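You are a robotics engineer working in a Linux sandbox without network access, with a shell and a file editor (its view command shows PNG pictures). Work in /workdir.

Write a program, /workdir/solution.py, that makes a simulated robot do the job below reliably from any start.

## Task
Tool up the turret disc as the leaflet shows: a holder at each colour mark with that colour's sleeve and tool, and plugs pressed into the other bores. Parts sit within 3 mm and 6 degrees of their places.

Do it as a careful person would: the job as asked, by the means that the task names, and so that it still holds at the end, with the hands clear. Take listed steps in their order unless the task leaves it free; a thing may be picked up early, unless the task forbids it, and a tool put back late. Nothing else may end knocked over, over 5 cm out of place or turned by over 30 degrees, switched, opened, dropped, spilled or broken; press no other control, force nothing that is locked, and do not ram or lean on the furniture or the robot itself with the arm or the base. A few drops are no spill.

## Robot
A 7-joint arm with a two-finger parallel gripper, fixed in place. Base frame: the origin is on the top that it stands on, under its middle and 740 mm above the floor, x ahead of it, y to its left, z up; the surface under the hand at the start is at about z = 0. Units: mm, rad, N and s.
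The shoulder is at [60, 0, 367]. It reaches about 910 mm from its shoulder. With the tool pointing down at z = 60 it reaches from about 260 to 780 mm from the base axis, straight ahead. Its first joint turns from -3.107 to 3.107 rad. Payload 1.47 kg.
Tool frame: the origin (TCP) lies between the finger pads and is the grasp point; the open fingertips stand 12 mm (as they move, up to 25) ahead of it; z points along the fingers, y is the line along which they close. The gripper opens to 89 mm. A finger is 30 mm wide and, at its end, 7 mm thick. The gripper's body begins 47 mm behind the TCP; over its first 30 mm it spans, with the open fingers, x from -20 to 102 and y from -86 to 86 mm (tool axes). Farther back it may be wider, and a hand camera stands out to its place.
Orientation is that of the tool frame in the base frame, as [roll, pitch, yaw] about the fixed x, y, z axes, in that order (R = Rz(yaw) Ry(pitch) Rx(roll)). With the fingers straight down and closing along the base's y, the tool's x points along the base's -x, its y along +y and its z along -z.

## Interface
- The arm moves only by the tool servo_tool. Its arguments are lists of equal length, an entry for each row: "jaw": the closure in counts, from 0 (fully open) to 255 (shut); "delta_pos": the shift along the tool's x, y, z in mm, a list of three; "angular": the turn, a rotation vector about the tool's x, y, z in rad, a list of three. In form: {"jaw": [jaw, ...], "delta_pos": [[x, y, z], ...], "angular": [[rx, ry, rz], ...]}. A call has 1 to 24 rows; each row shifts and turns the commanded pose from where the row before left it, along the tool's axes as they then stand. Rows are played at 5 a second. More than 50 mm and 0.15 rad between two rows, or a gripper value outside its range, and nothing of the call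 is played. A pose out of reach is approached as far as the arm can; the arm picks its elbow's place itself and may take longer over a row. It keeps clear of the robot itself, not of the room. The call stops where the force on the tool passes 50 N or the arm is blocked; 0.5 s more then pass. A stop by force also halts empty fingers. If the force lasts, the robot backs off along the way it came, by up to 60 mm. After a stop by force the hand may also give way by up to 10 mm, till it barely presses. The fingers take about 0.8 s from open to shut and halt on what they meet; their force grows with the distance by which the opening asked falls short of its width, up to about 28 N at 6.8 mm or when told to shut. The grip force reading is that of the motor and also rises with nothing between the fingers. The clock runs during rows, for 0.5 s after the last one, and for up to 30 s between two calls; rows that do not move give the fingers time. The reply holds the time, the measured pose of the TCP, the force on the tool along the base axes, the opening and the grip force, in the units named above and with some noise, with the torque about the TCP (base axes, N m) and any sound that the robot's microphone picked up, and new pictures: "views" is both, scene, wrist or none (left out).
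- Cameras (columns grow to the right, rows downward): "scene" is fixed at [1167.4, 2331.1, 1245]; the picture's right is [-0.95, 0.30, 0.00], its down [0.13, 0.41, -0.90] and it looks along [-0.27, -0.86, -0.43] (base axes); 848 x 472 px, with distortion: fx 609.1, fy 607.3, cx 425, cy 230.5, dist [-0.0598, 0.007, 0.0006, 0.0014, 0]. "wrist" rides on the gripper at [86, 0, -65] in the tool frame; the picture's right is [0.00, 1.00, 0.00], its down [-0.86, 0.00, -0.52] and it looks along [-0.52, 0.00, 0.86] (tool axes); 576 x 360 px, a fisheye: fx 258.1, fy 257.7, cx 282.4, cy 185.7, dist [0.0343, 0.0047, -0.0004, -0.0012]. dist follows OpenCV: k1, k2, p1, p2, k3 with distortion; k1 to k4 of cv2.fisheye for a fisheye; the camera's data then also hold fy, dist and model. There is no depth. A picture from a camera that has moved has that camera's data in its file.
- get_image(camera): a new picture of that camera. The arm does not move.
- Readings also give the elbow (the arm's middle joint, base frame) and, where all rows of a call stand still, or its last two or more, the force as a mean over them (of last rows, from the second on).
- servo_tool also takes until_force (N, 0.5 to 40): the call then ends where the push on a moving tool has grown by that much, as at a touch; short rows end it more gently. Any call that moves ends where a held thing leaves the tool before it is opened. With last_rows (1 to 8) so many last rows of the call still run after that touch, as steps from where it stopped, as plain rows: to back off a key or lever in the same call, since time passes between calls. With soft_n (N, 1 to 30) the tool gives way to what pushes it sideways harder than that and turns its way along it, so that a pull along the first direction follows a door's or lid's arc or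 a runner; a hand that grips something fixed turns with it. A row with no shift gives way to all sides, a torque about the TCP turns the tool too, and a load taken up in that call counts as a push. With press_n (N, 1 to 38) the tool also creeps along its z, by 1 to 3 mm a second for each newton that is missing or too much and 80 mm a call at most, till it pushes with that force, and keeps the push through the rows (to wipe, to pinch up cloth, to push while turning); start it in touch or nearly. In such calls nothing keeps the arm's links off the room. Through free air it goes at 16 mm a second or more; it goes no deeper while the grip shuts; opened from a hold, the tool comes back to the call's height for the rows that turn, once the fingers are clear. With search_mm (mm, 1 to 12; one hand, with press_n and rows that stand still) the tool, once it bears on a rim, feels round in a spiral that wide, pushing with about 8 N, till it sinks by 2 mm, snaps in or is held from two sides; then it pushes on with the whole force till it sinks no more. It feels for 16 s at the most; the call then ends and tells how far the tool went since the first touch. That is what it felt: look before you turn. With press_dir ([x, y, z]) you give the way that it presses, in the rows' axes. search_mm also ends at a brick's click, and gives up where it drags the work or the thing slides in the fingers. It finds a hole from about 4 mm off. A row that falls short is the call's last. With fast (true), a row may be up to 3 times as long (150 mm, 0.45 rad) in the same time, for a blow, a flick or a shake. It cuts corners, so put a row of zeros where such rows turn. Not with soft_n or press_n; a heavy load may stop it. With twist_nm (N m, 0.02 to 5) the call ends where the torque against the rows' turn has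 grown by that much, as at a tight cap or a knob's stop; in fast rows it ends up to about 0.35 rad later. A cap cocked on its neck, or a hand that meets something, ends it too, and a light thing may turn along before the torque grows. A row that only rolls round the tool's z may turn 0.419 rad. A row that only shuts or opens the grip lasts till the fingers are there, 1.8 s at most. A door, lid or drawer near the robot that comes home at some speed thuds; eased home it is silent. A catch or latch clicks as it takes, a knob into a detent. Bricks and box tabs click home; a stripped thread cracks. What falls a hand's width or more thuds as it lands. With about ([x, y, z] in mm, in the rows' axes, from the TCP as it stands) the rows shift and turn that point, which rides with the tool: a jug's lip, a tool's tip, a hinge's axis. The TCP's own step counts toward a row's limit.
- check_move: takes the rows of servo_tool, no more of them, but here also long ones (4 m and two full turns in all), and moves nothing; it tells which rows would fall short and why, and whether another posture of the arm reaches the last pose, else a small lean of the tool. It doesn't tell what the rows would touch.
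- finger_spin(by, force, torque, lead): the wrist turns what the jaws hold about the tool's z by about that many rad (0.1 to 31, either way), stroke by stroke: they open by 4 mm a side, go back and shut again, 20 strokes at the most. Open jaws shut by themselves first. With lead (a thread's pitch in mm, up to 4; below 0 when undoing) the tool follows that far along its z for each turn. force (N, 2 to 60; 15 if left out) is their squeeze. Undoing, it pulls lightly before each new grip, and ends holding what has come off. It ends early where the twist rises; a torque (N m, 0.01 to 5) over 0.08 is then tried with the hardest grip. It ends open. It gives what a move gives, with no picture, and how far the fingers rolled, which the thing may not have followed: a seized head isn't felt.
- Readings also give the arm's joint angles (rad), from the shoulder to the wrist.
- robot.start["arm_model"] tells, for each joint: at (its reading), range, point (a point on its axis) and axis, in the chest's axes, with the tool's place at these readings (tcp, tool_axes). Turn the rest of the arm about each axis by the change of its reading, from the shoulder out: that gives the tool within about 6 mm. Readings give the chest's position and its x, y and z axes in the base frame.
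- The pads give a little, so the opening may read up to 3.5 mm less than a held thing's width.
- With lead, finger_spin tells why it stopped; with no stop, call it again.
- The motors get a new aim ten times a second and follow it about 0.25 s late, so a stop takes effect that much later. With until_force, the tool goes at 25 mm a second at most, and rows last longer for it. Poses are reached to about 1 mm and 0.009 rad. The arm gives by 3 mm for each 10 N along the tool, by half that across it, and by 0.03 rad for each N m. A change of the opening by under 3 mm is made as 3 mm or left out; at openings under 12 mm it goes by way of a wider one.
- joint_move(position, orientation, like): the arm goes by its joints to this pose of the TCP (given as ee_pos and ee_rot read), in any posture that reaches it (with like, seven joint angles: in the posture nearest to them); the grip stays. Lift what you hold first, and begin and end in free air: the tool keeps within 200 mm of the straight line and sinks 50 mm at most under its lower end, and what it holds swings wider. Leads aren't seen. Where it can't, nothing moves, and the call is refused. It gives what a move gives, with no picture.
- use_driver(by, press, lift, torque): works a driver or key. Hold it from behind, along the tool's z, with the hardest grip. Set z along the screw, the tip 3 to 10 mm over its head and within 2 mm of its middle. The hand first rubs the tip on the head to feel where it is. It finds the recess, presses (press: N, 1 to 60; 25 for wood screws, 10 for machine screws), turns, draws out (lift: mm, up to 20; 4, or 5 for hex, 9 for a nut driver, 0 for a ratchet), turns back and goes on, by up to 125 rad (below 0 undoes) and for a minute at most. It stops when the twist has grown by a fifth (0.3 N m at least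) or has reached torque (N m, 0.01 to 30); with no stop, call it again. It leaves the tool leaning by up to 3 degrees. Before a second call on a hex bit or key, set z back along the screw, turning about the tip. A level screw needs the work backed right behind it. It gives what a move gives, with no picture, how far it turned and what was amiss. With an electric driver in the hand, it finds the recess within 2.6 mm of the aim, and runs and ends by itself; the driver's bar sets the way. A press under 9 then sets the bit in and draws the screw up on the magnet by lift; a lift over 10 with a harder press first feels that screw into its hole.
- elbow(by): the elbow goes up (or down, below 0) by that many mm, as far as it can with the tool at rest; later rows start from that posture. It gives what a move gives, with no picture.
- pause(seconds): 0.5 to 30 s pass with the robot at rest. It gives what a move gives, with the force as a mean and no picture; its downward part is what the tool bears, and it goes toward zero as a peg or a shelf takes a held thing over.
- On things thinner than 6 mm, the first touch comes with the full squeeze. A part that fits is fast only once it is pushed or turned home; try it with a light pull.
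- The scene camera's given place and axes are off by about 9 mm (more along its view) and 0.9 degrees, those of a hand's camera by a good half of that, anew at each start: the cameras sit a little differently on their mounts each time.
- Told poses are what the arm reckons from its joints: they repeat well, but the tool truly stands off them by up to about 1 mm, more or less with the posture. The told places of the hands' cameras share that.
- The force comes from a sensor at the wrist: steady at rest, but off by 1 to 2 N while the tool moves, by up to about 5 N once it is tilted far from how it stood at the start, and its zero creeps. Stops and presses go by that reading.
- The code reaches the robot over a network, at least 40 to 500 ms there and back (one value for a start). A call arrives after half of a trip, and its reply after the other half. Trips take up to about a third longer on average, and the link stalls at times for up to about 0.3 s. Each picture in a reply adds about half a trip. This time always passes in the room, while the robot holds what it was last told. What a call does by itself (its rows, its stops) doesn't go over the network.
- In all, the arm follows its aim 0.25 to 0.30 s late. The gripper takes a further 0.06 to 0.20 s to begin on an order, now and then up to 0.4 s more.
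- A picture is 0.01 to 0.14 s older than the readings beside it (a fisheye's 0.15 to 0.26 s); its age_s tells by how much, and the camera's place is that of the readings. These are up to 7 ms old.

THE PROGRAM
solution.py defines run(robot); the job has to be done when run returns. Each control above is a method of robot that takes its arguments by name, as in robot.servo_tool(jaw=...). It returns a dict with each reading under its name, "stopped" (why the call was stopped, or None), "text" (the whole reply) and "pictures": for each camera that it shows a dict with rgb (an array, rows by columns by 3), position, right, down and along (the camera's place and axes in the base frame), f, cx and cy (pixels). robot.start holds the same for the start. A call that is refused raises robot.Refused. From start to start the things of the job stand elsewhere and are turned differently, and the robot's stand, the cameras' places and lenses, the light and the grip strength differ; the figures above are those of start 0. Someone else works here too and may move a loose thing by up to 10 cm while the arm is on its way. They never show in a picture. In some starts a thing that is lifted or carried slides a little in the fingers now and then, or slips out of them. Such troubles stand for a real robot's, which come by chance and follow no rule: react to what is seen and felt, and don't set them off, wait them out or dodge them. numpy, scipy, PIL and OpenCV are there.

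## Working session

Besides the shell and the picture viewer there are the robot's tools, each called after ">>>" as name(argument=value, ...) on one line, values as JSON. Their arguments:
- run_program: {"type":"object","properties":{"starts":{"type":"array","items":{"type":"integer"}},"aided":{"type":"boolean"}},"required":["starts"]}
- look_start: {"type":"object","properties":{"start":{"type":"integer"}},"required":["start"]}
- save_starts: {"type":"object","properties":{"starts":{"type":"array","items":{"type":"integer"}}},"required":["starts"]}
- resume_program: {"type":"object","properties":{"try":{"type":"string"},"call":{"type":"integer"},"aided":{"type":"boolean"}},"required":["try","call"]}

Start 0 reads:
time: 0.0
ee_pos: [380.1, 339.2, 316.6]
ee_rot: [3.142, 0.0, 3.141]
contact_force: [0.0, 0.0, 0.0]
moment: [0.0, 0.0, 0.0]
width: 88.8
grasp_force: 0.0
joint angles: [0.71, 0.0, 0.103, 2.072, 0.0, 1.068, -2.328]
elbow: [96.0, 37.8, 660.0]
chest position: [-0.1, -0.0, 367.0]
chest axes: [[1.0, 0.0004, 0.0], [-0.0004, 1.0, 0.0], [0.0, 0.0, 1.0]]
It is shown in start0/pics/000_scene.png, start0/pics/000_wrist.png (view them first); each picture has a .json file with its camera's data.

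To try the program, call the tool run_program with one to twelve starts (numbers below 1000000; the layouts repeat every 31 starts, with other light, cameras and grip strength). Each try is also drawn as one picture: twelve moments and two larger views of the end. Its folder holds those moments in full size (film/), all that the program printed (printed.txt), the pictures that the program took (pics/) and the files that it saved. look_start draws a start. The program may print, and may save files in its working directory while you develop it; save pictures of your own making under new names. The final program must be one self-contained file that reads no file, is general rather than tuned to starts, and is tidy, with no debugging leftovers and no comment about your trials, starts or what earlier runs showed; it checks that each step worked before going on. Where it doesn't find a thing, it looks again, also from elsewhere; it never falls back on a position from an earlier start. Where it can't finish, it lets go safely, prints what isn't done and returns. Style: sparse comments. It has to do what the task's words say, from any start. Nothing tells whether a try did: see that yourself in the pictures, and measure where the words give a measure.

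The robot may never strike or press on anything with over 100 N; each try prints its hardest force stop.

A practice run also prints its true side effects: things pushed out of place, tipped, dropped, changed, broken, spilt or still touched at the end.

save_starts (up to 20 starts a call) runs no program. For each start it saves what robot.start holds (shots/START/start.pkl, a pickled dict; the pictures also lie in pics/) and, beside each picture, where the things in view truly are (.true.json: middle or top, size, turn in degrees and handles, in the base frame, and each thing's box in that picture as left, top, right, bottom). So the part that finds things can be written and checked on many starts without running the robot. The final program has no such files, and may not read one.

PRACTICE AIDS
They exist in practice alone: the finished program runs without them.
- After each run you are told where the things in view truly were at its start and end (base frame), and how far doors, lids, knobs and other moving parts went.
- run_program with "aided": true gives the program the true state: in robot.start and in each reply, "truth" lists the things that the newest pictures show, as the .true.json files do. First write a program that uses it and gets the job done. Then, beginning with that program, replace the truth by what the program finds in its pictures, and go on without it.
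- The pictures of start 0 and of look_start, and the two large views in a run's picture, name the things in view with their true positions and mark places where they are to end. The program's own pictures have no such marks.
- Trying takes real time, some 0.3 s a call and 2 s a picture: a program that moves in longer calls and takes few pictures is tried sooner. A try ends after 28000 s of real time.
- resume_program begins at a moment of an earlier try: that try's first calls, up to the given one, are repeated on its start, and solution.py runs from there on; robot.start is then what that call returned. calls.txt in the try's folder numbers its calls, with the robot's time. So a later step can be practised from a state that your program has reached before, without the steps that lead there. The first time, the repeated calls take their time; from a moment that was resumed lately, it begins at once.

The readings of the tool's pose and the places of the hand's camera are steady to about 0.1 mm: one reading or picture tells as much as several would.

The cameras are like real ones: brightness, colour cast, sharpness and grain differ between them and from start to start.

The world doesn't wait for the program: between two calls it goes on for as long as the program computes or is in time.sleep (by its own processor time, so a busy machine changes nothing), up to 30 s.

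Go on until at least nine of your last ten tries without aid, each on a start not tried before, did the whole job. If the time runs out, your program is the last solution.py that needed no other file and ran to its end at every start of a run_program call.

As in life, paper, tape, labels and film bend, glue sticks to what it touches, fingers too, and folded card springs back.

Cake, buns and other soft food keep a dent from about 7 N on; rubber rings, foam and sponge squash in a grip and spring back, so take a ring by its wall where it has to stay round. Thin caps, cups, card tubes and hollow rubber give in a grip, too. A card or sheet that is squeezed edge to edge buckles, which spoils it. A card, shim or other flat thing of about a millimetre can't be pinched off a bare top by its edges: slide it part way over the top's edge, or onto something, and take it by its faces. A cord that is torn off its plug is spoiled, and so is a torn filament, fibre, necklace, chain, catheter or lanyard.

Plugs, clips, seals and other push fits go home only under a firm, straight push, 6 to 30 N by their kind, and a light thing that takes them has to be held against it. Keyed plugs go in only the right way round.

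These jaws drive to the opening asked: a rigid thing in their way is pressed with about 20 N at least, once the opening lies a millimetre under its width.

```bash
cd /workdir; ls -laR . | head -50; cat start0/pics/*.json; nproc; free -g; python3 -c "import cv2, scipy, numpy; print(cv2.__version__, scipy.__version__, numpy.__version__)"; python3 --version
```

```text
.:
total 16
drwxr-xr-x  4 agent agent 4096 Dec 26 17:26 .
drwxr-xr-x 22 root  root  4096 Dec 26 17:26 ..
drwxr-xr-x  2 agent agent 4096 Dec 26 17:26 pics
drwxr-xr-x  3 agent agent 4096 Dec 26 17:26 start0

./pics:
total 8
drwxr-xr-x 2 agent agent 4096 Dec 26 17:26 .
drwxr-xr-x 4 agent agent 4096 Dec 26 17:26 ..

./start0:
total 12
drwxr-xr-x 3 agent agent 4096 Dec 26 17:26 .
drwxr-xr-x 4 agent agent 4096 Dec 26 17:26 ..
drwxr-xr-x 2 agent agent 4096 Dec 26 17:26 pics

./start0/pics:
total 904
drwxr-xr-x 2 agent agent   4096 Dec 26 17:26 .
drwxr-xr-x 3 agent agent   4096 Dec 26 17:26 ..
-rw-r--r-- 1 agent agent    275 Jan  1  1970 000_scene.json
-rw-r--r-- 1 agent agent 565659 Jan  1  1970 000_scene.png
-rw-r--r-- 1 agent agent    268 Jan  1  1970 000_wrist.json
-rw-r--r-- 1 agent agent 336281 Jan  1  1970 000_wrist.png
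{"position": [1167.4, 2331.1, 1245.0], "right": [-0.9532, 0.3024, 0.0], "down": [0.1303, 0.4106, -0.9024], "along": [-0.2729, -0.8602, -0.4308], "f": 609.1, "cx": 425.0, "cy": 230.5, "fy": 607.3, "dist": [-0.0598, 0.007, 0.0006, 0.0014, 0], "model": "radial", "age_s": 0.044}{"position": [293.4, 338.5, 380.9], "right": [-0.0015, 1.0, 0.0007], "down": [0.8556, 0.0009, 0.5176], "along": [0.5176, 0.0013, -0.8556], "f": 258.1, "cx": 282.4, "cy": 185.7, "fy": 257.7, "dist": [0.0343, 0.0047, -0.0004, -0.0012], "model": "fisheye", "age_s": 0.24}2
               total        used        free      shared  buff/cache   available
Mem:               3           0           3           0           0           3
Swap:              0           0           0
4.12.0 1.16.1 2.3.5
Python 3.13.15
```

View /workdir/start0/pics/000_scene.png

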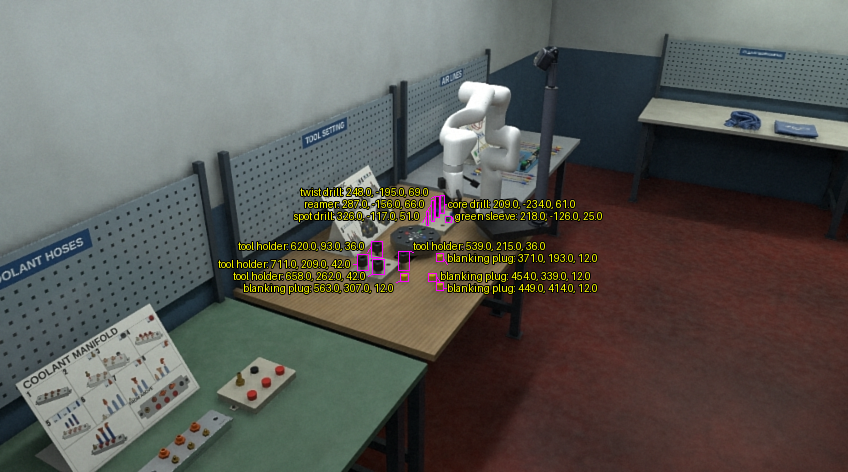

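View /workdir/start0/pics/000_wrist.png

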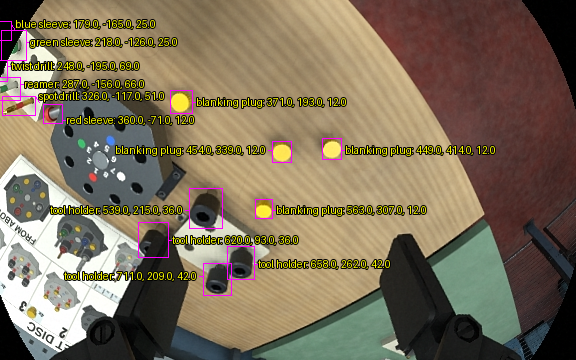

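>>> save_starts(starts=[0,1,2,3,4,5,6,7,8,9,10,11,12,13,14,15,16,17,18,19])

```text
shots/0: start.pkl, pics/000_scene.true.json, pics/000_wrist.true.json
shots/1: start.pkl, pics/000_scene.true.json, pics/000_wrist.true.json
shots/2: start.pkl, pics/000_scene.true.json, pics/000_wrist.true.json
shots/3: start.pkl, pics/000_scene.true.json, pics/000_wrist.true.json
shots/4: start.pkl, pics/000_scene.true.json, pics/000_wrist.true.json
shots/5: start.pkl, pics/000_scene.true.json, pics/000_wrist.true.json
shots/6: start.pkl, pics/000_scene.true.json, pics/000_wrist.true.json
shots/7: start.pkl, pics/000_scene.true.json, pics/000_wrist.true.json
shots/8: start.pkl, pics/000_scene.true.json, pics/000_wrist.true.json
shots/9: start.pkl, pics/000_scene.true.json, pics/000_wrist.true.json
shots/10: start.pkl, pics/000_scene.true.json, pics/000_wrist.true.json
shots/11: start.pkl, pics/000_scene.true.json, pics/000_wrist.true.json
shots/12: start.pkl, pics/000_scene.true.json, pics/000_wrist.true.json
shots/13: start.pkl, pics/000_scene.true.json, pics/000_wrist.true.json
shots/14: start.pkl, pics/000_scene.true.json, pics/000_wrist.true.json
shots/15: start.pkl, pics/000_scene.true.json, pics/000_wrist.true.json
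shots/16: start.pkl, pics/000_scene.true.json, pics/000_wrist.true.json
shots/17: start.pkl, pics/000_scene.true.json, pics/000_wrist.true.json
shots/18: start.pkl, pics/000_scene.true.json, pics/000_wrist.true.json
shots/19: start.pkl, pics/000_scene.true.json, pics/000_wrist.true.json
```

>>> look_start(start=1)

```text
time: 0.0
ee_pos: [453.4, -94.3, 309.3]
ee_rot: [-3.142, 0.0, -3.142]
contact_force: [0.0, 0.0, 0.0]
moment: [0.0, 0.0, 0.0]
width: 88.9
grasp_force: 0.0
joint angles: [-1.784, -0.946, 1.216, 2.231, 0.876, 1.435, 2.201]
elbow: [156.0, 210.9, 553.1]
chest position: [-0.1, -0.1, 367.1]
chest axes: [[1.0, -0.0002, 0.0], [0.0002, 1.0, 0.0], [0.0, 0.0, 1.0]]
pictures: runs/002_start1/pics/000_scene.png, runs/002_start1/pics/000_wrist.png
```

```bash
cd /workdir; python3 - <<'E'
import pickle, json
d=pickle.load(open('shots/0/start.pkl','rb'))
for k,v in d.items():
    if k=='pictures':
        for c,p in v.items():
            print(c,{a:(b.shape if a=='rgb' else b) for a,b in p.items()})
    else: print(k,repr(v))
for n in ['scene','wrist']:
    t=json.load(open(f'shots/0/pics/000_{n}.true.json'))
    print(n)
    if isinstance(t,dict):
        for k,v in t.items():
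            if isinstance(v,list):
                print(k)
                for e in v: print('  ',e)
            else: print(k,v)
    else:
        for e in t: print(e)
E
ls shots/0 shots/0/pics runs runs/*
```

```text
stopped None
text 'time: 0.0\nee_pos: [380.1, 339.2, 316.6]\nee_rot: [3.142, 0.0, 3.141]\ncontact_force: [0.0, 0.0, 0.0]\nmoment: [0.0, 0.0, 0.0]\nwidth: 88.8\ngrasp_force: 0.0\njoint angles: [0.71, 0.0, 0.103, 2.072, 0.0, 1.068, -2.328]\nelbow: [96.0, 37.8, 660.0]\nchest position: [-0.1, -0.0, 367.0]\nchest axes: [[1.0, 0.0004, 0.0], [-0.0004, 1.0, 0.0], [0.0, 0.0, 1.0]]'
time 0.0
ee_pos [380.1, 339.2, 316.6]
ee_rot [3.142, 0.0, 3.141]
contact_force [0.0, 0.0, 0.0]
moment [0.0, 0.0, 0.0]
width 88.8
grasp_force 0.0
joint angles [0.71, 0.0, 0.103, 2.072, 0.0, 1.068, -2.328]
elbow [96.0, 37.8, 660.0]
chest position [-0.1, -0.0, 367.0]
chest axes [[1.0, 0.0004, 0.0], [-0.0004, 1.0, 0.0], [0.0, 0.0, 1.0]]
scene {'position': array([1167.4, 2331.1, 1245. ]), 'right': array([-0.9532,  0.3024,  0.    ]), 'down': array([ 0.1303,  0.4106, -0.9024]), 'along': array([-0.2729, -0.8602, -0.4308]), 'f': 609.1, 'cx': 425.0, 'cy': 230.5, 'fy': 607.3, 'dist': array([-0.0598,  0.007 ,  0.0006,  0.0014,  0.    ]), 'model': 'radial', 'age_s': 0.044, 'rgb': (472, 848, 3)}
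wrist {'position': array([293.4, 338.5, 380.9]), 'right': array([-1.5e-03,  1.0e+00,  7.0e-04]), 'down': array([0.8556, 0.0009, 0.5176]), 'along': array([ 0.5176,  0.0013, -0.8556]), 'f': 258.1, 'cx': 282.4, 'cy': 185.7, 'fy': 257.7, 'dist': array([ 0.0343,  0.0047, -0.0004, -0.0012]), 'model': 'fisheye', 'age_s': 0.24, 'rgb': (360, 576, 3)}
arm_model {'at': [0.71105, 0.00017, 0.1028, 2.07205, -0.00017, 1.06867, -2.32775], 'range': [[-3.05433, 3.05433], [-2.02458, 2.05949], [-3.05433, 3.05433], [-0.05236, 3.15905], [-3.05433, 3.05433], [-1.65806, 3.10669], [-3.05433, 3.05433]], 'point': [[60.0, 0.0, 0.0], [60.0, 0.0, 0.0], [60.0, 0.0, 293.0], [96.1, 38.2, 293.0], [327.9, 283.6, 196.4], [327.9, 283.6, 196.4], [380.2, 338.9, 99.4]], 'axis': [[0.0, 0.0, 1.0], [-0.6526, 0.7577, 0.0], [0.0002, 0.0001, 1.0], [-0.7269, 0.6867, 0.0], [0.6022, 0.6374, -0.4807], [-0.727, 0.6867, -0.0002], [0.0007, 0.0005, -1.0]], 'slides': [False, False, False, False, False, False, False], 'tcp': [380.3, 339.0, -50.4], 'tool_axes': [[-1.0, -0.0001, -0.0007], [-0.0001, 1.0, 0.0005], [0.0007, 0.0005, -1.0]]}
scene
time_s 0.0
things
   {'name': 'tool holder', 'centre': [658.0, 262.0, 42.0], 'size': [44.0, 44.0, 72.0], 'yaw': -135.0, 'tilt': 0, 'foot_top_z': [6.0, 78.0], 'box': [372, 259, 384, 274]}
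   {'name': 'red sleeve', 'centre': [360.0, -71.0, 12.0], 'size': [28.0, 28.0, 38.0], 'yaw': 2.0, 'tilt': 84, 'foot_top_z': [-8.0, 32.0]}
   {'name': 'spot drill', 'centre': [326.0, -117.0, 51.0], 'size': [10.0, 10.0, 89.0], 'yaw': -135.0, 'tilt': 0, 'foot_top_z': [6.0, 95.0], 'box': [426, 211, 428, 225]}
   {'name': 'tool holder', 'centre': [539.0, 215.0, 36.0], 'size': [44.0, 44.0, 72.0], 'yaw': -2.0, 'tilt': 0, 'foot_top_z': [0.0, 72.0], 'box': [398, 251, 409, 270]}
   {'name': 'green sleeve', 'centre': [218.0, -126.0, 25.0], 'size': [28.0, 28.0, 38.0], 'yaw': -135.0, 'tilt': 0, 'foot_top_z': [6.0, 44.0], 'box': [445, 216, 451, 222]}
   {'name': 'reamer', 'centre': [287.0, -156.0, 66.0], 'size': [12.0, 12.0, 120.0], 'yaw': -135.0, 'tilt': 0, 'foot_top_z': [6.0, 126.0], 'box': [431, 200, 434, 221]}
   {'name': 'tool holder', 'centre': [711.0, 209.0, 42.0], 'size': [44.0, 44.0, 72.0], 'yaw': -135.0, 'tilt': 0, 'foot_top_z': [6.0, 78.0], 'box': [357, 254, 368, 270]}
   {'name': 'blue sleeve', 'centre': [179.0, -165.0, 25.0], 'size': [28.0, 28.0, 38.0], 'yaw': -135.0, 'tilt': 0, 'foot_top_z': [6.0, 44.0]}
   {'name': 'twist drill', 'centre': [248.0, -195.0, 69.0], 'size': [16.0, 16.0, 125.0], 'yaw': -135.0, 'tilt': 0, 'foot_top_z': [6.0, 131.0], 'box': [435, 196, 439, 217]}
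   {'name': 'tool holder', 'centre': [620.0, 93.0, 36.0], 'size': [44.0, 44.0, 72.0], 'yaw': 85.0, 'tilt': 0, 'foot_top_z': [0.0, 72.0], 'box': [371, 241, 382, 257]}
   {'name': 'core drill', 'centre': [209.0, -234.0, 61.0], 'size': [20.0, 20.0, 110.0], 'yaw': -135.0, 'tilt': 0, 'foot_top_z': [6.0, 116.0], 'box': [440, 195, 444, 213]}
   {'name': 'blanking plug', 'centre': [449.0, 414.0, 12.0], 'size': [28.0, 28.0, 24.0], 'yaw': 5.0, 'tilt': 0, 'foot_top_z': [0.0, 24.0], 'box': [436, 282, 443, 290]}
   {'name': 'blanking plug', 'centre': [454.0, 339.0, 12.0], 'size': [28.0, 28.0, 24.0], 'yaw': 51.0, 'tilt': 0, 'foot_top_z': [0.0, 24.0], 'box': [428, 273, 436, 281]}
   {'name': 'blanking plug', 'centre': [563.0, 307.0, 12.0], 'size': [28.0, 28.0, 24.0], 'yaw': -142.0, 'tilt': 0, 'foot_top_z': [0.0, 24.0], 'box': [400, 273, 408, 281]}
   {'name': 'blanking plug', 'centre': [371.0, 193.0, 12.0], 'size': [28.0, 28.0, 24.0], 'yaw': -52.0, 'tilt': 0, 'foot_top_z': [0.0, 24.0], 'box': [436, 253, 443, 261]}
wrist
time_s 0.0
things
   {'name': 'tool holder', 'centre': [658.0, 262.0, 42.0], 'size': [44.0, 44.0, 72.0], 'yaw': -135.0, 'tilt': 0, 'foot_top_z': [6.0, 78.0], 'box': [227, 246, 254, 279]}
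   {'name': 'red sleeve', 'centre': [360.0, -71.0, 12.0], 'size': [28.0, 28.0, 38.0], 'yaw': 2.0, 'tilt': 84, 'foot_top_z': [-8.0, 32.0], 'box': [43, 104, 62, 123]}
   {'name': 'spot drill', 'centre': [326.0, -117.0, 51.0], 'size': [10.0, 10.0, 89.0], 'yaw': -135.0, 'tilt': 0, 'foot_top_z': [6.0, 95.0], 'box': [2, 96, 35, 115]}
   {'name': 'tool holder', 'centre': [539.0, 215.0, 36.0], 'size': [44.0, 44.0, 72.0], 'yaw': -2.0, 'tilt': 0, 'foot_top_z': [0.0, 72.0], 'box': [189, 188, 222, 228]}
   {'name': 'green sleeve', 'centre': [218.0, -126.0, 25.0], 'size': [28.0, 28.0, 38.0], 'yaw': -135.0, 'tilt': 0, 'foot_top_z': [6.0, 44.0], 'box': [1, 30, 26, 60]}
   {'name': 'reamer', 'centre': [287.0, -156.0, 66.0], 'size': [12.0, 12.0, 120.0], 'yaw': -135.0, 'tilt': 0, 'foot_top_z': [6.0, 126.0], 'box': [-17, 77, 20, 100]}
   {'name': 'tool holder', 'centre': [711.0, 209.0, 42.0], 'size': [44.0, 44.0, 72.0], 'yaw': -135.0, 'tilt': 0, 'foot_top_z': [6.0, 78.0], 'box': [203, 263, 231, 295]}
   {'name': 'blue sleeve', 'centre': [179.0, -165.0, 25.0], 'size': [28.0, 28.0, 38.0], 'yaw': -135.0, 'tilt': 0, 'foot_top_z': [6.0, 44.0], 'box': [-2, 21, 11, 40]}
   {'name': 'twist drill', 'centre': [248.0, -195.0, 69.0], 'size': [16.0, 16.0, 125.0], 'yaw': -135.0, 'tilt': 0, 'foot_top_z': [6.0, 131.0], 'box': [-13, 60, 7, 81]}
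   {'name': 'tool holder', 'centre': [620.0, 93.0, 36.0], 'size': [44.0, 44.0, 72.0], 'yaw': 85.0, 'tilt': 0, 'foot_top_z': [0.0, 72.0], 'box': [138, 222, 168, 257]}
   {'name': 'core drill', 'centre': [209.0, -234.0, 61.0], 'size': [20.0, 20.0, 110.0], 'yaw': -135.0, 'tilt': 0, 'foot_top_z': [6.0, 116.0]}
   {'name': 'blanking plug', 'centre': [449.0, 414.0, 12.0], 'size': [28.0, 28.0, 24.0], 'yaw': 5.0, 'tilt': 0, 'foot_top_z': [0.0, 24.0], 'box': [322, 138, 341, 159]}
   {'name': 'blanking plug', 'centre': [454.0, 339.0, 12.0], 'size': [28.0, 28.0, 24.0], 'yaw': 51.0, 'tilt': 0, 'foot_top_z': [0.0, 24.0], 'box': [272, 141, 291, 162]}
   {'name': 'blanking plug', 'centre': [563.0, 307.0, 12.0], 'size': [28.0, 28.0, 24.0], 'yaw': -142.0, 'tilt': 0, 'foot_top_z': [0.0, 24.0], 'box': [255, 199, 272, 218]}
   {'name': 'blanking plug', 'centre': [371.0, 193.0, 12.0], 'size': [28.0, 28.0, 24.0], 'yaw': -52.0, 'tilt': 0, 'foot_top_z': [0.0, 24.0], 'box': [170, 90, 192, 113]}
runs:
002_start1

runs/002_start1:
pics

shots/0:
pics
start.pkl

shots/0/pics:
000_scene.json
000_scene.png
000_scene.true.json
000_wrist.json
000_wrist.png
000_wrist.true.json
```

View /workdir/runs/002_start1/pics/000_wrist.png

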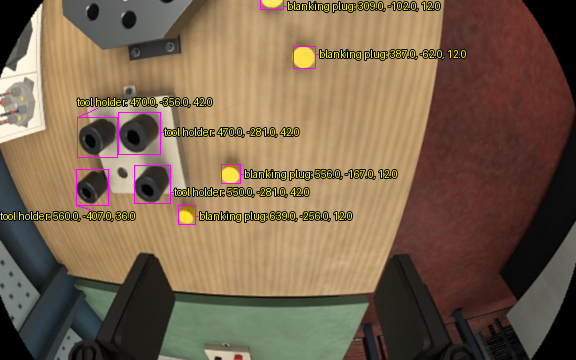

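View /workdir/runs/002_start1/pics/000_scene.png

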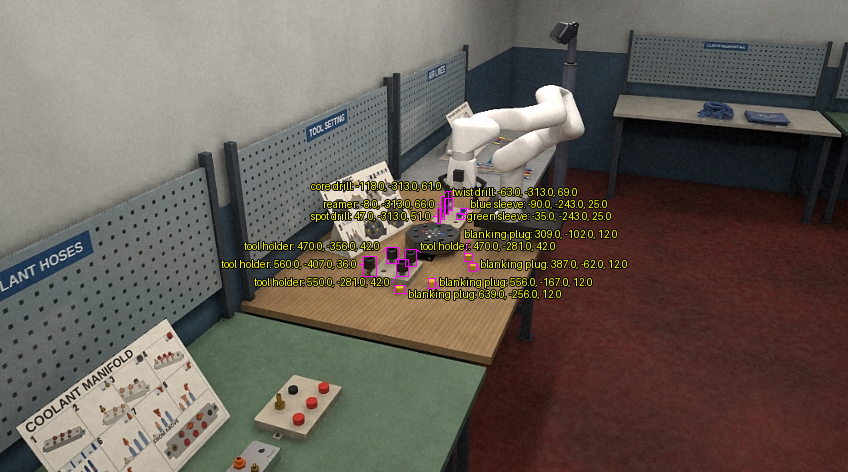

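>>> save_starts(starts=[20,21,22,23,24,25,26,27,28,29,30])

```text
shots/20: start.pkl, pics/000_scene.true.json, pics/000_wrist.true.json
shots/21: start.pkl, pics/000_scene.true.json, pics/000_wrist.true.json
shots/22: start.pkl, pics/000_scene.true.json, pics/000_wrist.true.json
shots/23: start.pkl, pics/000_scene.true.json, pics/000_wrist.true.json
shots/24: start.pkl, pics/000_scene.true.json, pics/000_wrist.true.json
shots/25: start.pkl, pics/000_scene.true.json, pics/000_wrist.true.json
shots/26: start.pkl, pics/000_scene.true.json, pics/000_wrist.true.json
shots/27: start.pkl, pics/000_scene.true.json, pics/000_wrist.true.json
shots/28: start.pkl, pics/000_scene.true.json, pics/000_wrist.true.json
shots/29: start.pkl, pics/000_scene.true.json, pics/000_wrist.true.json
shots/30: start.pkl, pics/000_scene.true.json, pics/000_wrist.true.json
```

```bash
cd /workdir; mkdir -p dev; python3 - <<'E'
import pickle, json, numpy as np, cv2
for s in range(31):
    d=pickle.load(open(f'shots/{s}/start.pkl','rb'))
    print('START',s,d['ee_pos'],d['ee_rot'],d['joint angles'], 'cam',d['pictures']['scene']['position'], d['pictures']['scene']['rgb'].shape,d['pictures']['wrist']['f'])
    th={}
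    for n in ['scene','wrist']:
        for e in json.load(open(f'shots/{s}/pics/000_{n}.true.json'))['things']:
            th[(e['name'],tuple(e['centre']))]=e
    print('   ','; '.join(f"{k[0][:9]} {[int(x) for x in k[1]]}"+(f" t{e['tilt']}" if e['tilt'] else '') for k,e in sorted(th.items())))
E
```

```text
START 0 [380.1, 339.2, 316.6] [3.142, 0.0, 3.141] [0.71, 0.0, 0.103, 2.072, 0.0, 1.068, -2.328] cam [1167.4 2331.1 1245. ] (472, 848, 3) 258.1
    blanking  [371, 193, 12]; blanking  [449, 414, 12]; blanking  [454, 339, 12]; blanking  [563, 307, 12]; blue slee [179, -165, 25]; core dril [209, -234, 61]; green sle [218, -126, 25]; reamer [287, -156, 66]; red sleev [360, -71, 12] t84; spot dril [326, -117, 51]; tool hold [539, 215, 36]; tool hold [620, 93, 36]; tool hold [658, 262, 42]; tool hold [711, 209, 42]; twist dri [248, -195, 69]
START 1 [453.4, -94.3, 309.3] [-3.142, 0.0, -3.142] [-1.784, -0.946, 1.216, 2.231, 0.876, 1.435, 2.201] cam [2374.5  462.  1071.3] (472, 848, 3) 258.1
    blanking  [309, -102, 12]; blanking  [387, -62, 12]; blanking  [556, -167, 12]; blanking  [639, -256, 12]; blue slee [-90, -243, 25]; core dril [-118, -313, 61]; green sle [-35, -243, 25]; reamer [-8, -313, 66]; spot dril [47, -313, 51]; tool hold [470, -356, 42]; tool hold [470, -281, 42]; tool hold [550, -281, 42]; tool hold [560, -407, 36]; twist dri [-63, -313, 69]
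START 2 [456.1, -76.8, 329.1] [-3.142, -0.002, 3.142] [-1.737, -0.935, 1.176, 2.194, 0.841, 1.477, 2.258] cam [2603.2  760.8 1325.6] (472, 848, 3) 258.1
    blanking  [579, -8, 12]; blanking  [638, 0, 12]; blanking  [689, -119, 12]; blanking  [858, -89, 12]; blue slee [160, -143, 25]; core dril [132, -213, 61]; green sle [215, -143, 25]; leaflet [413, -434, 133]; reamer [242, -213, 66]; red sleev [382, -162, 27]; spot dril [297, -213, 51]; tool hold [670, -273, 36]; tool hold [720, -181, 42]; tool hold [775, -396, 36]; tool hold [800, -181, 42]; twist dri [187, -213, 69]
START 3 [459.6, 54.0, 318.4] [-3.141, 0.0, 3.14] [1.532, -0.695, -1.176, 2.244, -0.665, 1.281, -2.459] cam [ 221.9 -493.6  731.5] (472, 848, 3) 258.1
    blanking  [406, -82, 12]; blanking  [455, -75, 12]; blanking  [657, -75, 12]; blanking  [773, -33, 12]; blue slee [10, -193, 25]; core dril [-18, -263, 61]; green sle [65, -193, 25]; reamer [92, -263, 66]; red sleev [201, -192, 12] t84; spot dril [147, -263, 51]; tool hold [570, -306, 42]; tool hold [570, -231, 42]; tool hold [740, -339, 36]; tool hold [791, -237, 36]; twist dri [37, -263, 69]
START 4 [409.1, 166.3, 333.7] [-3.142, 0.0, 3.141] [1.267, -0.389, -0.738, 2.302, -0.284, 1.15, -2.456] cam [-2757.    212.6  1254.7] (472, 848, 3) 258.1
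    blanking  [401, 315, 12]; blanking  [483, 331, 12]; blanking  [537, 300, 12]; blanking  [580, 509, 12]; blue slee [179, -94, 25]; core dril [209, -163, 61]; green sle [218, -55, 25]; leaflet [594, -120, 133]; reamer [287, -85, 66]; red sleev [353, 21, 19]; spot dril [326, -46, 51]; tool hold [601, 275, 42]; tool hold [618, 386, 36]; tool hold [654, 222, 42]; tool hold [711, 279, 42]; twist dri [248, -124, 69]
START 5 [232.2, -370.1, 355.1] [-3.141, 0.001, -3.142] [-1.239, -0.223, 0.094, 2.194, 0.024, 1.169, 1.986] cam [ 399.3 -492.9  571.8] (472, 848, 3) 258.1
    blanking  [483, -17, 12]; blanking  [537, -102, 12]; blanking  [677, -16, 12]; blanking  [816, -100, 12]; blue slee [60, -193, 25]; core dril [32, -263, 61]; green sle [115, -193, 25]; leaflet [470, -471, 133]; reamer [142, -263, 66]; red sleev [235, -227, 23]; spot dril [197, -263, 51]; tool hold [620, -306, 42]; tool hold [643, -181, 36]; tool hold [700, -231, 42]; tool hold [744, -404, 36]; twist dri [87, -263, 69]
START 6 [459.0, -58.3, 285.3] [-3.142, 0.0, -3.141] [-1.682, -0.92, 1.267, 2.278, 0.888, 1.358, 2.297] cam [2489.1  615.3 1218.2] (472, 848, 3) 258.1
    blanking  [376, -82, 12]; blanking  [501, -102, 12]; blanking  [628, -125, 12]; blanking  [665, 17, 12]; core dril [-18, -263, 61]; green sle [65, -193, 25]; reamer [92, -263, 66]; red sleev [120, -193, 25]; spot dril [147, -263, 51]; tool hold [570, -306, 42]; tool hold [570, -231, 42]; tool hold [654, -472, 36]; tool hold [708, -217, 36]; twist dri [37, -263, 69]
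START 7 [456.2, 152.5, 357.1] [-3.14, 0.0, -3.139] [1.731, -0.52, -1.157, 2.108, -0.494, 1.297, -2.368] cam [ 56.9 646.2 731.7] (472, 848, 3) 258.1
    blanking  [68, 392, 12]; blanking  [80, 538, 12]; blanking  [168, 677, 12]; blanking  [213, 523, 12]; blue slee [243, -90, 25]; core dril [313, -117, 61]; green sle [243, -35, 25]; leaflet [479, 143, 133]; reamer [313, -7, 66]; red sleev [265, 129, 27]; spot dril [313, 48, 51]; tool hold [280, 470, 42]; tool hold [280, 550, 42]; tool hold [355, 470, 42]; tool hold [511, 560, 36]; twist dri [313, -62, 69]
START 8 [447.5, 117.9, 321.5] [3.141, 0.0, 3.14] [1.635, -0.607, -1.15, 2.243, -0.585, 1.236, -2.363] cam [-2617.3   535.9  1240.9] (472, 848, 3) 258.1
    blanking  [452, -18, 12]; blanking  [492, -140, 12]; blanking  [626, -245, 12]; blanking  [707, -260, 12]; blue slee [-90, -243, 25]; core dril [-118, -313, 61]; green sle [-35, -243, 25]; reamer [-8, -313, 66]; red sleev [100, -257, 19]; spot dril [47, -313, 51]; tool hold [470, -356, 42]; tool hold [470, -281, 42]; tool hold [551, -212, 36]; tool hold [666, -357, 36]; twist dri [-63, -313, 69]
START 9 [390.9, 177.5, 317.6] [3.142, 0.0, -3.142] [1.005, -0.346, -0.471, 2.377, -0.175, 1.08, -2.501] cam [2249.9  -25.9  747.1] (472, 848, 3) 258.1
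    blanking  [614, -39, 12]; blanking  [677, -159, 12]; blanking  [689, -42, 12]; blanking  [769, -156, 12]; blue slee [60, -193, 25]; core dril [32, -263, 61]; green sle [115, -193, 25]; reamer [142, -263, 66]; red sleev [235, -165, 19]; spot dril [197, -263, 51]; tool hold [620, -306, 42]; tool hold [620, -231, 42]; tool hold [676, -382, 36]; tool hold [700, -231, 42]; twist dri [87, -263, 69]
START 10 [418.5, -241.4, 340.9] [-3.141, 0.0, 3.142] [-0.503, -0.133, -0.086, 2.145, -0.012, 1.127, 2.559] cam [2436.4  597.9 1226.4] (472, 848, 3) 258.1
    blanking  [460, -119, 12]; blanking  [578, -79, 12]; blanking  [632, -166, 12]; blanking  [774, -132, 12]; blue slee [10, -193, 25]; core dril [-18, -263, 61]; green sle [65, -193, 25]; leaflet [286, -488, 133]; reamer [92, -263, 66]; red sleev [283, -93, 19]; spot dril [147, -263, 51]; tool hold [570, -306, 42]; tool hold [570, -231, 42]; tool hold [650, -306, 42]; tool hold [650, -231, 42]; twist dri [37, -263, 69]
START 11 [456.2, 77.7, 352.5] [-3.141, 0.0, -3.141] [1.613, -0.738, -1.122, 2.168, -0.663, 1.396, -2.386] cam [226.7 493.4 573.7] (472, 848, 3) 258.1
    blanking  [398, 371, 12]; blanking  [430, 257, 12]; blanking  [506, 447, 12]; blanking  [605, 336, 12]; blue slee [179, -165, 25]; core dril [209, -234, 61]; green sle [218, -126, 25]; leaflet [523, -174, 133]; reamer [287, -156, 66]; red sleev [289, -24, 19]; spot dril [326, -117, 51]; tool hold [534, 220, 36]; tool hold [654, 152, 42]; tool hold [711, 209, 42]; tool hold [728, 348, 36]; twist dri [248, -195, 69]
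START 12 [453.6, -93.0, 314.3] [-3.142, 0.0, 3.142] [-1.78, -0.946, 1.204, 2.22, 0.867, 1.447, 2.206] cam [2436.7  465.4 1121.5] (472, 848, 3) 258.1
    blanking  [423, 1, 12]; blanking  [542, 2, 12]; blanking  [604, -148, 12]; blanking  [763, -132, 12]; core dril [-18, -263, 61]; green sle [65, -193, 25]; reamer [92, -263, 66]; red sleev [120, -193, 25]; spot dril [147, -263, 51]; tool hold [570, -306, 42]; tool hold [570, -231, 42]; tool hold [650, -306, 42]; tool hold [780, -264, 36]; twist dri [37, -263, 69]
START 13 [437.4, -151.5, 294.0] [3.141, 0.0, 3.141] [-0.86, -0.192, 0.459, 2.323, 0.101, 0.993, 2.679] cam [395.4 493.7 731.7] (472, 848, 3) 258.1
    blanking  [484, -172, 12]; blanking  [603, -6, 12]; blanking  [618, -118, 12]; blanking  [808, -253, 12]; blue slee [36, -415, 19]; core dril [33, -313, 61]; green sle [115, -243, 25]; leaflet [302, -463, 133]; reamer [143, -313, 66]; red sleev [170, -243, 25]; spot dril [198, -313, 51]; tool hold [571, -398, 36]; tool hold [620, -280, 42]; tool hold [700, -355, 42]; tool hold [700, -280, 42]; twist dri [88, -313, 69]
START 14 [109.0, -397.4, 373.3] [-3.14, -0.004, -3.138] [-1.532, -0.26, 0.077, 2.178, 0.017, 1.222, 1.674] cam [-3072.2    97.1  1225.4] (472, 848, 3) 258.1
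    blanking  [344, -107, 12]; blanking  [463, -76, 12]; blanking  [649, -173, 12]; blue slee [-90, -243, 25]; core dril [-118, -313, 61]; green sle [-35, -243, 25]; leaflet [219, -497, 133]; reamer [-8, -313, 66]; red sleev [148, -181, 19]; spot dril [47, -313, 51]; tool hold [470, -281, 42]; tool hold [550, -356, 42]; tool hold [664, -288, 36]; twist dri [-63, -313, 69]
START 15 [456.2, -78.8, 332.8] [3.141, 0.0, -3.142] [-1.742, -0.937, 1.168, 2.187, 0.838, 1.485, 2.253] cam [2363.5  207.9  778.1] (472, 848, 3) 258.1
    blanking  [280, -45, 12]; blanking  [425, -52, 12]; blanking  [600, -125, 12]; blanking  [732, -325, 12]; blue slee [-90, -243, 25]; core dril [-118, -313, 61]; green sle [-35, -243, 25]; reamer [-8, -313, 66]; red sleev [104, -299, 12] t84; spot dril [47, -313, 51]; tool hold [470, -356, 42]; tool hold [470, -281, 42]; tool hold [550, -281, 42]; tool hold [603, -373, 36]; twist dri [-63, -313, 69]
START 16 [355.6, -323.7, 294.3] [3.142, 0.0, -3.142] [-0.866, -0.066, 0.035, 2.213, 0.003, 0.993, 2.309] cam [  53.9 -492.5  569.6] (472, 848, 3) 258.1
    blanking  [287, -134, 12]; blanking  [357, -184, 12]; blanking  [506, -170, 12]; blanking  [619, -98, 12]; blue slee [-90, -243, 25]; core dril [-118, -313, 61]; green sle [-35, -243, 25]; leaflet [205, -552, 133]; reamer [-8, -313, 66]; red sleev [117, -316, 12] t84; spot dril [47, -313, 51]; tool hold [470, -356, 42]; tool hold [470, -281, 42]; tool hold [580, -175, 36]; tool hold [610, -385, 36]; twist dri [-63, -313, 69]
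START 17 [514.9, 7.9, 358.1] [-3.142, 0.0, -3.142] [1.705, -0.78, -1.304, 1.972, -0.75, 1.464, -2.541] cam [ 891.6 2447.7 1588.9] (472, 848, 3) 258.1
    blanking  [293, 221, 12]; blanking  [345, 301, 12]; blanking  [407, 370, 12]; blanking  [591, 354, 12]; core dril [138, -234, 61]; green sle [147, -126, 25]; leaflet [560, -187, 133]; reamer [216, -156, 66]; red sleev [232, -35, 19]; spot dril [255, -117, 51]; tool hold [531, 205, 42]; tool hold [573, 83, 36]; tool hold [587, 262, 42]; tool hold [706, 115, 36]; twist dri [177, -195, 69]
START 18 [444.9, 25.3, 359.2] [-3.141, 0.002, 3.14] [1.452, -0.815, -1.054, 2.206, -0.691, 1.45, -2.47] cam [ 398.3 -491.7  572.4] (472, 848, 3) 258.1
    blanking  [479, -191, 12]; blanking  [541, -192, 12]; blanking  [618, -189, 12]; blanking  [757, -224, 12]; blue slee [10, -243, 25]; core dril [-18, -313, 61]; green sle [65, -243, 25]; reamer [92, -313, 66]; red sleev [186, -278, 23]; spot dril [147, -313, 51]; tool hold [570, -356, 42]; tool hold [570, -281, 42]; tool hold [647, -411, 36]; tool hold [650, -281, 42]; twist dri [37, -313, 69]
START 19 [462.0, 30.4, 294.5] [3.141, 0.0, -3.142] [1.272, -0.433, -1.103, 2.316, -0.44, 1.073, -2.71] cam [-2389.8  1004.1  1109.5] (472, 848, 3) 258.1
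    blanking  [362, -86, 12]; blanking  [419, -64, 12]; blanking  [525, -111, 12]; blanking  [684, -296, 12]; blue slee [-157, -318, 19]; core dril [-118, -313, 61]; green sle [-35, -243, 25]; reamer [-8, -313, 66]; red sleev [20, -243, 25]; spot dril [47, -313, 51]; tool hold [470, -356, 42]; tool hold [470, -281, 42]; tool hold [550, -281, 42]; tool hold [558, -453, 36]; twist dri [-63, -313, 69]
START 20 [439.9, -143.7, 312.3] [3.138, 0.0, -3.14] [-1.038, -0.243, 0.637, 2.288, 0.168, 1.056, 2.641] cam [1420.  1716.8 1108.8] (472, 848, 3) 258.1
    blanking  [320, 209, 12]; blanking  [353, 408, 12]; blanking  [399, 343, 12]; blanking  [575, 413, 12]; blue slee [74, -301, 19]; core dril [138, -234, 61]; green sle [147, -126, 25]; leaflet [547, -173, 133]; reamer [216, -156, 66]; red sleev [186, -87, 25]; spot dril [255, -117, 51]; tool hold [451, 197, 36]; tool hold [539, 301, 36]; tool hold [584, 152, 42]; tool hold [675, 171, 36]; twist dri [177, -195, 69]
START 21 [429.9, 317.2, 360.1] [3.141, 0.0, -3.142] [0.611, 0.038, 0.099, 1.899, -0.003, 1.204, -2.428] cam [-168.2 2107.5 1304.9] (472, 848, 3) 258.1
    blanking  [30, 498, 12]; blanking  [38, 420, 12]; blanking  [118, 273, 12]; blanking  [155, 550, 12]; blue slee [243, -90, 25]; core dril [313, -117, 61]; green sle [243, -35, 25]; leaflet [573, 293, 133]; reamer [313, -7, 66]; red sleev [318, 115, 12] t84; spot dril [313, 48, 51]; tool hold [280, 470, 42]; tool hold [280, 550, 42]; tool hold [363, 419, 36]; tool hold [492, 567, 36]; twist dri [313, -63, 69]
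START 22 [437.9, 45.0, 353.3] [-3.141, 0.002, 3.141] [1.477, -0.813, -1.042, 2.238, -0.688, 1.431, -2.419] cam [1401.9 2210.   830.7] (472, 848, 3) 258.1
    blanking  [419, 291, 12]; blanking  [494, 366, 12]; blanking  [539, 457, 12]; blanking  [630, 430, 12]; blue slee [311, -227, 19]; core dril [209, -163, 61]; green sle [218, -55, 25]; leaflet [557, -117, 133]; reamer [287, -85, 66]; red sleev [257, -16, 25]; spot dril [326, -46, 51]; tool hold [601, 276, 42]; tool hold [658, 332, 42]; tool hold [711, 279, 42]; tool hold [734, 207, 36]; twist dri [248, -124, 69]
START 23 [238.5, -337.7, 329.2] [3.141, 0.0, -3.14] [-1.171, -0.295, 0.079, 2.337, 0.026, 1.098, 2.035] cam [  52.4 -645.3  730.2] (472, 848, 3) 258.1
    blanking  [236, -487, 12]; blanking  [245, -274, 12]; blanking  [377, -558, 12]; blanking  [456, -468, 12]; blue slee [-129, -144, 25]; core dril [-198, -174, 61]; green sle [-90, -182, 25]; reamer [-121, -251, 66]; red sleev [6, -304, 16] t67; spot dril [-82, -290, 51]; tool hold [165, -525, 36]; tool hold [240, -566, 42]; tool hold [244, -676, 42]; tool hold [297, -623, 42]; twist dri [-159, -213, 69]
START 24 [480.9, 62.3, 357.8] [-3.14, 0.0, -3.141] [1.592, -0.609, -1.187, 2.094, -0.576, 1.344, -2.519] cam [-3026.7   468.4  1218.9] (472, 848, 3) 258.1
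    blanking  [524, -128, 12]; blanking  [581, -135, 12]; blanking  [664, -99, 12]; blanking  [723, -10, 12]; core dril [32, -263, 61]; green sle [115, -193, 25]; reamer [142, -263, 66]; red sleev [170, -193, 25]; spot dril [197, -263, 51]; tool hold [620, -306, 42]; tool hold [620, -231, 42]; tool hold [700, -306, 42]; tool hold [700, -231, 42]; twist dri [87, -263, 69]
START 25 [400.1, 134.3, 354.7] [3.141, 0.0, -3.141] [1.264, -0.529, -0.749, 2.313, -0.37, 1.253, -2.435] cam [1425.8 1571.5 1129.4] (472, 848, 3) 258.1
    blanking  [344, 396, 12]; blanking  [353, 304, 12]; blanking  [411, 335, 12]; blanking  [490, 276, 12]; blue slee [108, -165, 25]; core dril [138, -234, 61]; green sle [147, -126, 25]; leaflet [529, -186, 133]; reamer [216, -156, 66]; red sleev [190, 92, 19]; spot dril [255, -117, 51]; tool hold [531, 205, 42]; tool hold [587, 262, 42]; tool hold [640, 209, 42]; tool hold [656, 130, 36]; twist dri [177, -195, 69]
START 26 [437.9, -151.2, 356.8] [-3.14, 0.002, 3.141] [-0.909, -0.262, 0.482, 2.194, 0.129, 1.18, 2.651] cam [2241.8  266.8 1246.2] (472, 848, 3) 258.1
    blanking  [446, -177, 12]; blanking  [566, -207, 12]; blanking  [639, -49, 12]; blanking  [679, -160, 12]; blue slee [10, -243, 25]; core dril [-18, -313, 61]; green sle [65, -243, 25]; reamer [92, -313, 66]; red sleev [262, -151, 19]; spot dril [147, -313, 51]; tool hold [486, -304, 36]; tool hold [570, -281, 42]; tool hold [650, -356, 42]; tool hold [650, -281, 42]; twist dri [37, -313, 69]
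START 27 [462.5, -1.9, 288.6] [3.141, 0.0, 3.141] [1.314, -0.543, -1.196, 2.316, -0.565, 1.114, -2.693] cam [2489.7  796.9 1349.8] (472, 848, 3) 258.1
    blanking  [517, -101, 12]; blanking  [583, -216, 12]; blanking  [635, -133, 12]; blanking  [675, -44, 12]; blue slee [60, -243, 25]; core dril [32, -313, 61]; green sle [115, -243, 25]; reamer [142, -313, 66]; red sleev [295, -346, 19]; spot dril [197, -313, 51]; tool hold [620, -356, 42]; tool hold [620, -281, 42]; tool hold [730, -410, 36]; tool hold [765, -277, 36]; twist dri [87, -313, 69]
START 28 [272.0, 401.8, 305.5] [3.14, 0.002, 3.14] [0.977, -0.028, 0.106, 2.138, 0.003, 1.03, -2.056] cam [-2141.8  2269.5  1602.8] (472, 848, 3) 258.1
    blanking  [103, 353, 12]; blanking  [143, 418, 12]; blanking  [216, 554, 12]; blanking  [229, 719, 12]; blue slee [243, -90, 25]; core dril [313, -117, 61]; green sle [243, -35, 25]; leaflet [550, 192, 133]; reamer [313, -7, 66]; red sleev [346, 129, 19]; spot dril [313, 48, 51]; tool hold [280, 470, 42]; tool hold [312, 618, 36]; tool hold [355, 470, 42]; tool hold [417, 567, 36]; twist dri [313, -62, 69]
START 29 [476.6, -240.4, 316.8] [-3.141, -0.002, -3.141] [-0.974, 0.054, 0.459, 2.014, -0.028, 1.08, 2.639] cam [2390.9 1880.4 1332.6] (472, 848, 3) 258.1
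    blanking  [277, -93, 12]; blanking  [388, -110, 12]; blanking  [509, -212, 12]; blanking  [617, -77, 12]; core dril [-118, -313, 61]; leaflet [196, -485, 133]; reamer [-8, -313, 66]; tool hold [470, -356, 42]; tool hold [470, -281, 42]; tool hold [508, -423, 36]; tool hold [550, -281, 42]; twist dri [-63, -313, 69]
START 30 [456.6, 73.7, 286.5] [-3.14, 0.0, 3.142] [1.538, -0.572, -1.22, 2.313, -0.6, 1.127, -2.478] cam [2240.7  391.7 1241.7] (472, 848, 3) 258.1
    blanking  [426, -165, 12]; blanking  [450, -102, 12]; blanking  [500, -188, 12]; blanking  [657, -215, 12]; blue slee [-90, -243, 25]; core dril [-118, -313, 61]; green sle [-35, -243, 25]; reamer [-8, -313, 66]; spot dril [47, -313, 51]; tool hold [470, -356, 42]; tool hold [470, -281, 42]; tool hold [550, -356, 42]; tool hold [600, -286, 36]; twist dri [-63, -313, 69]
```

```bash
cd /workdir; python3 - <<'E'
import pickle, json, numpy as np, cv2
ims=[]
for s in range(31):
    d=pickle.load(open(f'shots/{s}/start.pkl','rb'))
    im=d['pictures']['wrist']['rgb'][:,:,::-1].copy()
    cv2.putText(im,str(s),(5,25),0,0.9,(255,255,255),2)
    ims.append(im)
ims+= [np.zeros_like(ims[0])]*5
for k in range(3):
    g=np.vstack([np.hstack(ims[k*12+r*3:k*12+r*3+3]) for r in range(4)])
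    cv2.imwrite(f'dev/wrist_all{k}.png',g)
ims=[]
for s in [3,5,7,11,13,16,18,23]:
    d=pickle.load(open(f'shots/{s}/start.pkl','rb'))
    im=d['pictures']['scene']['rgb'][:,:,::-1].copy()
    cv2.putText(im,str(s),(5,25),0,0.9,(255,255,255),2)
    ims.append(im)
g=np.vstack([np.hstack(ims[r*2:r*2+2]) for r in range(4)])
cv2.imwrite('dev/scene_close.png',g)
E
```

```text
(no output)
```

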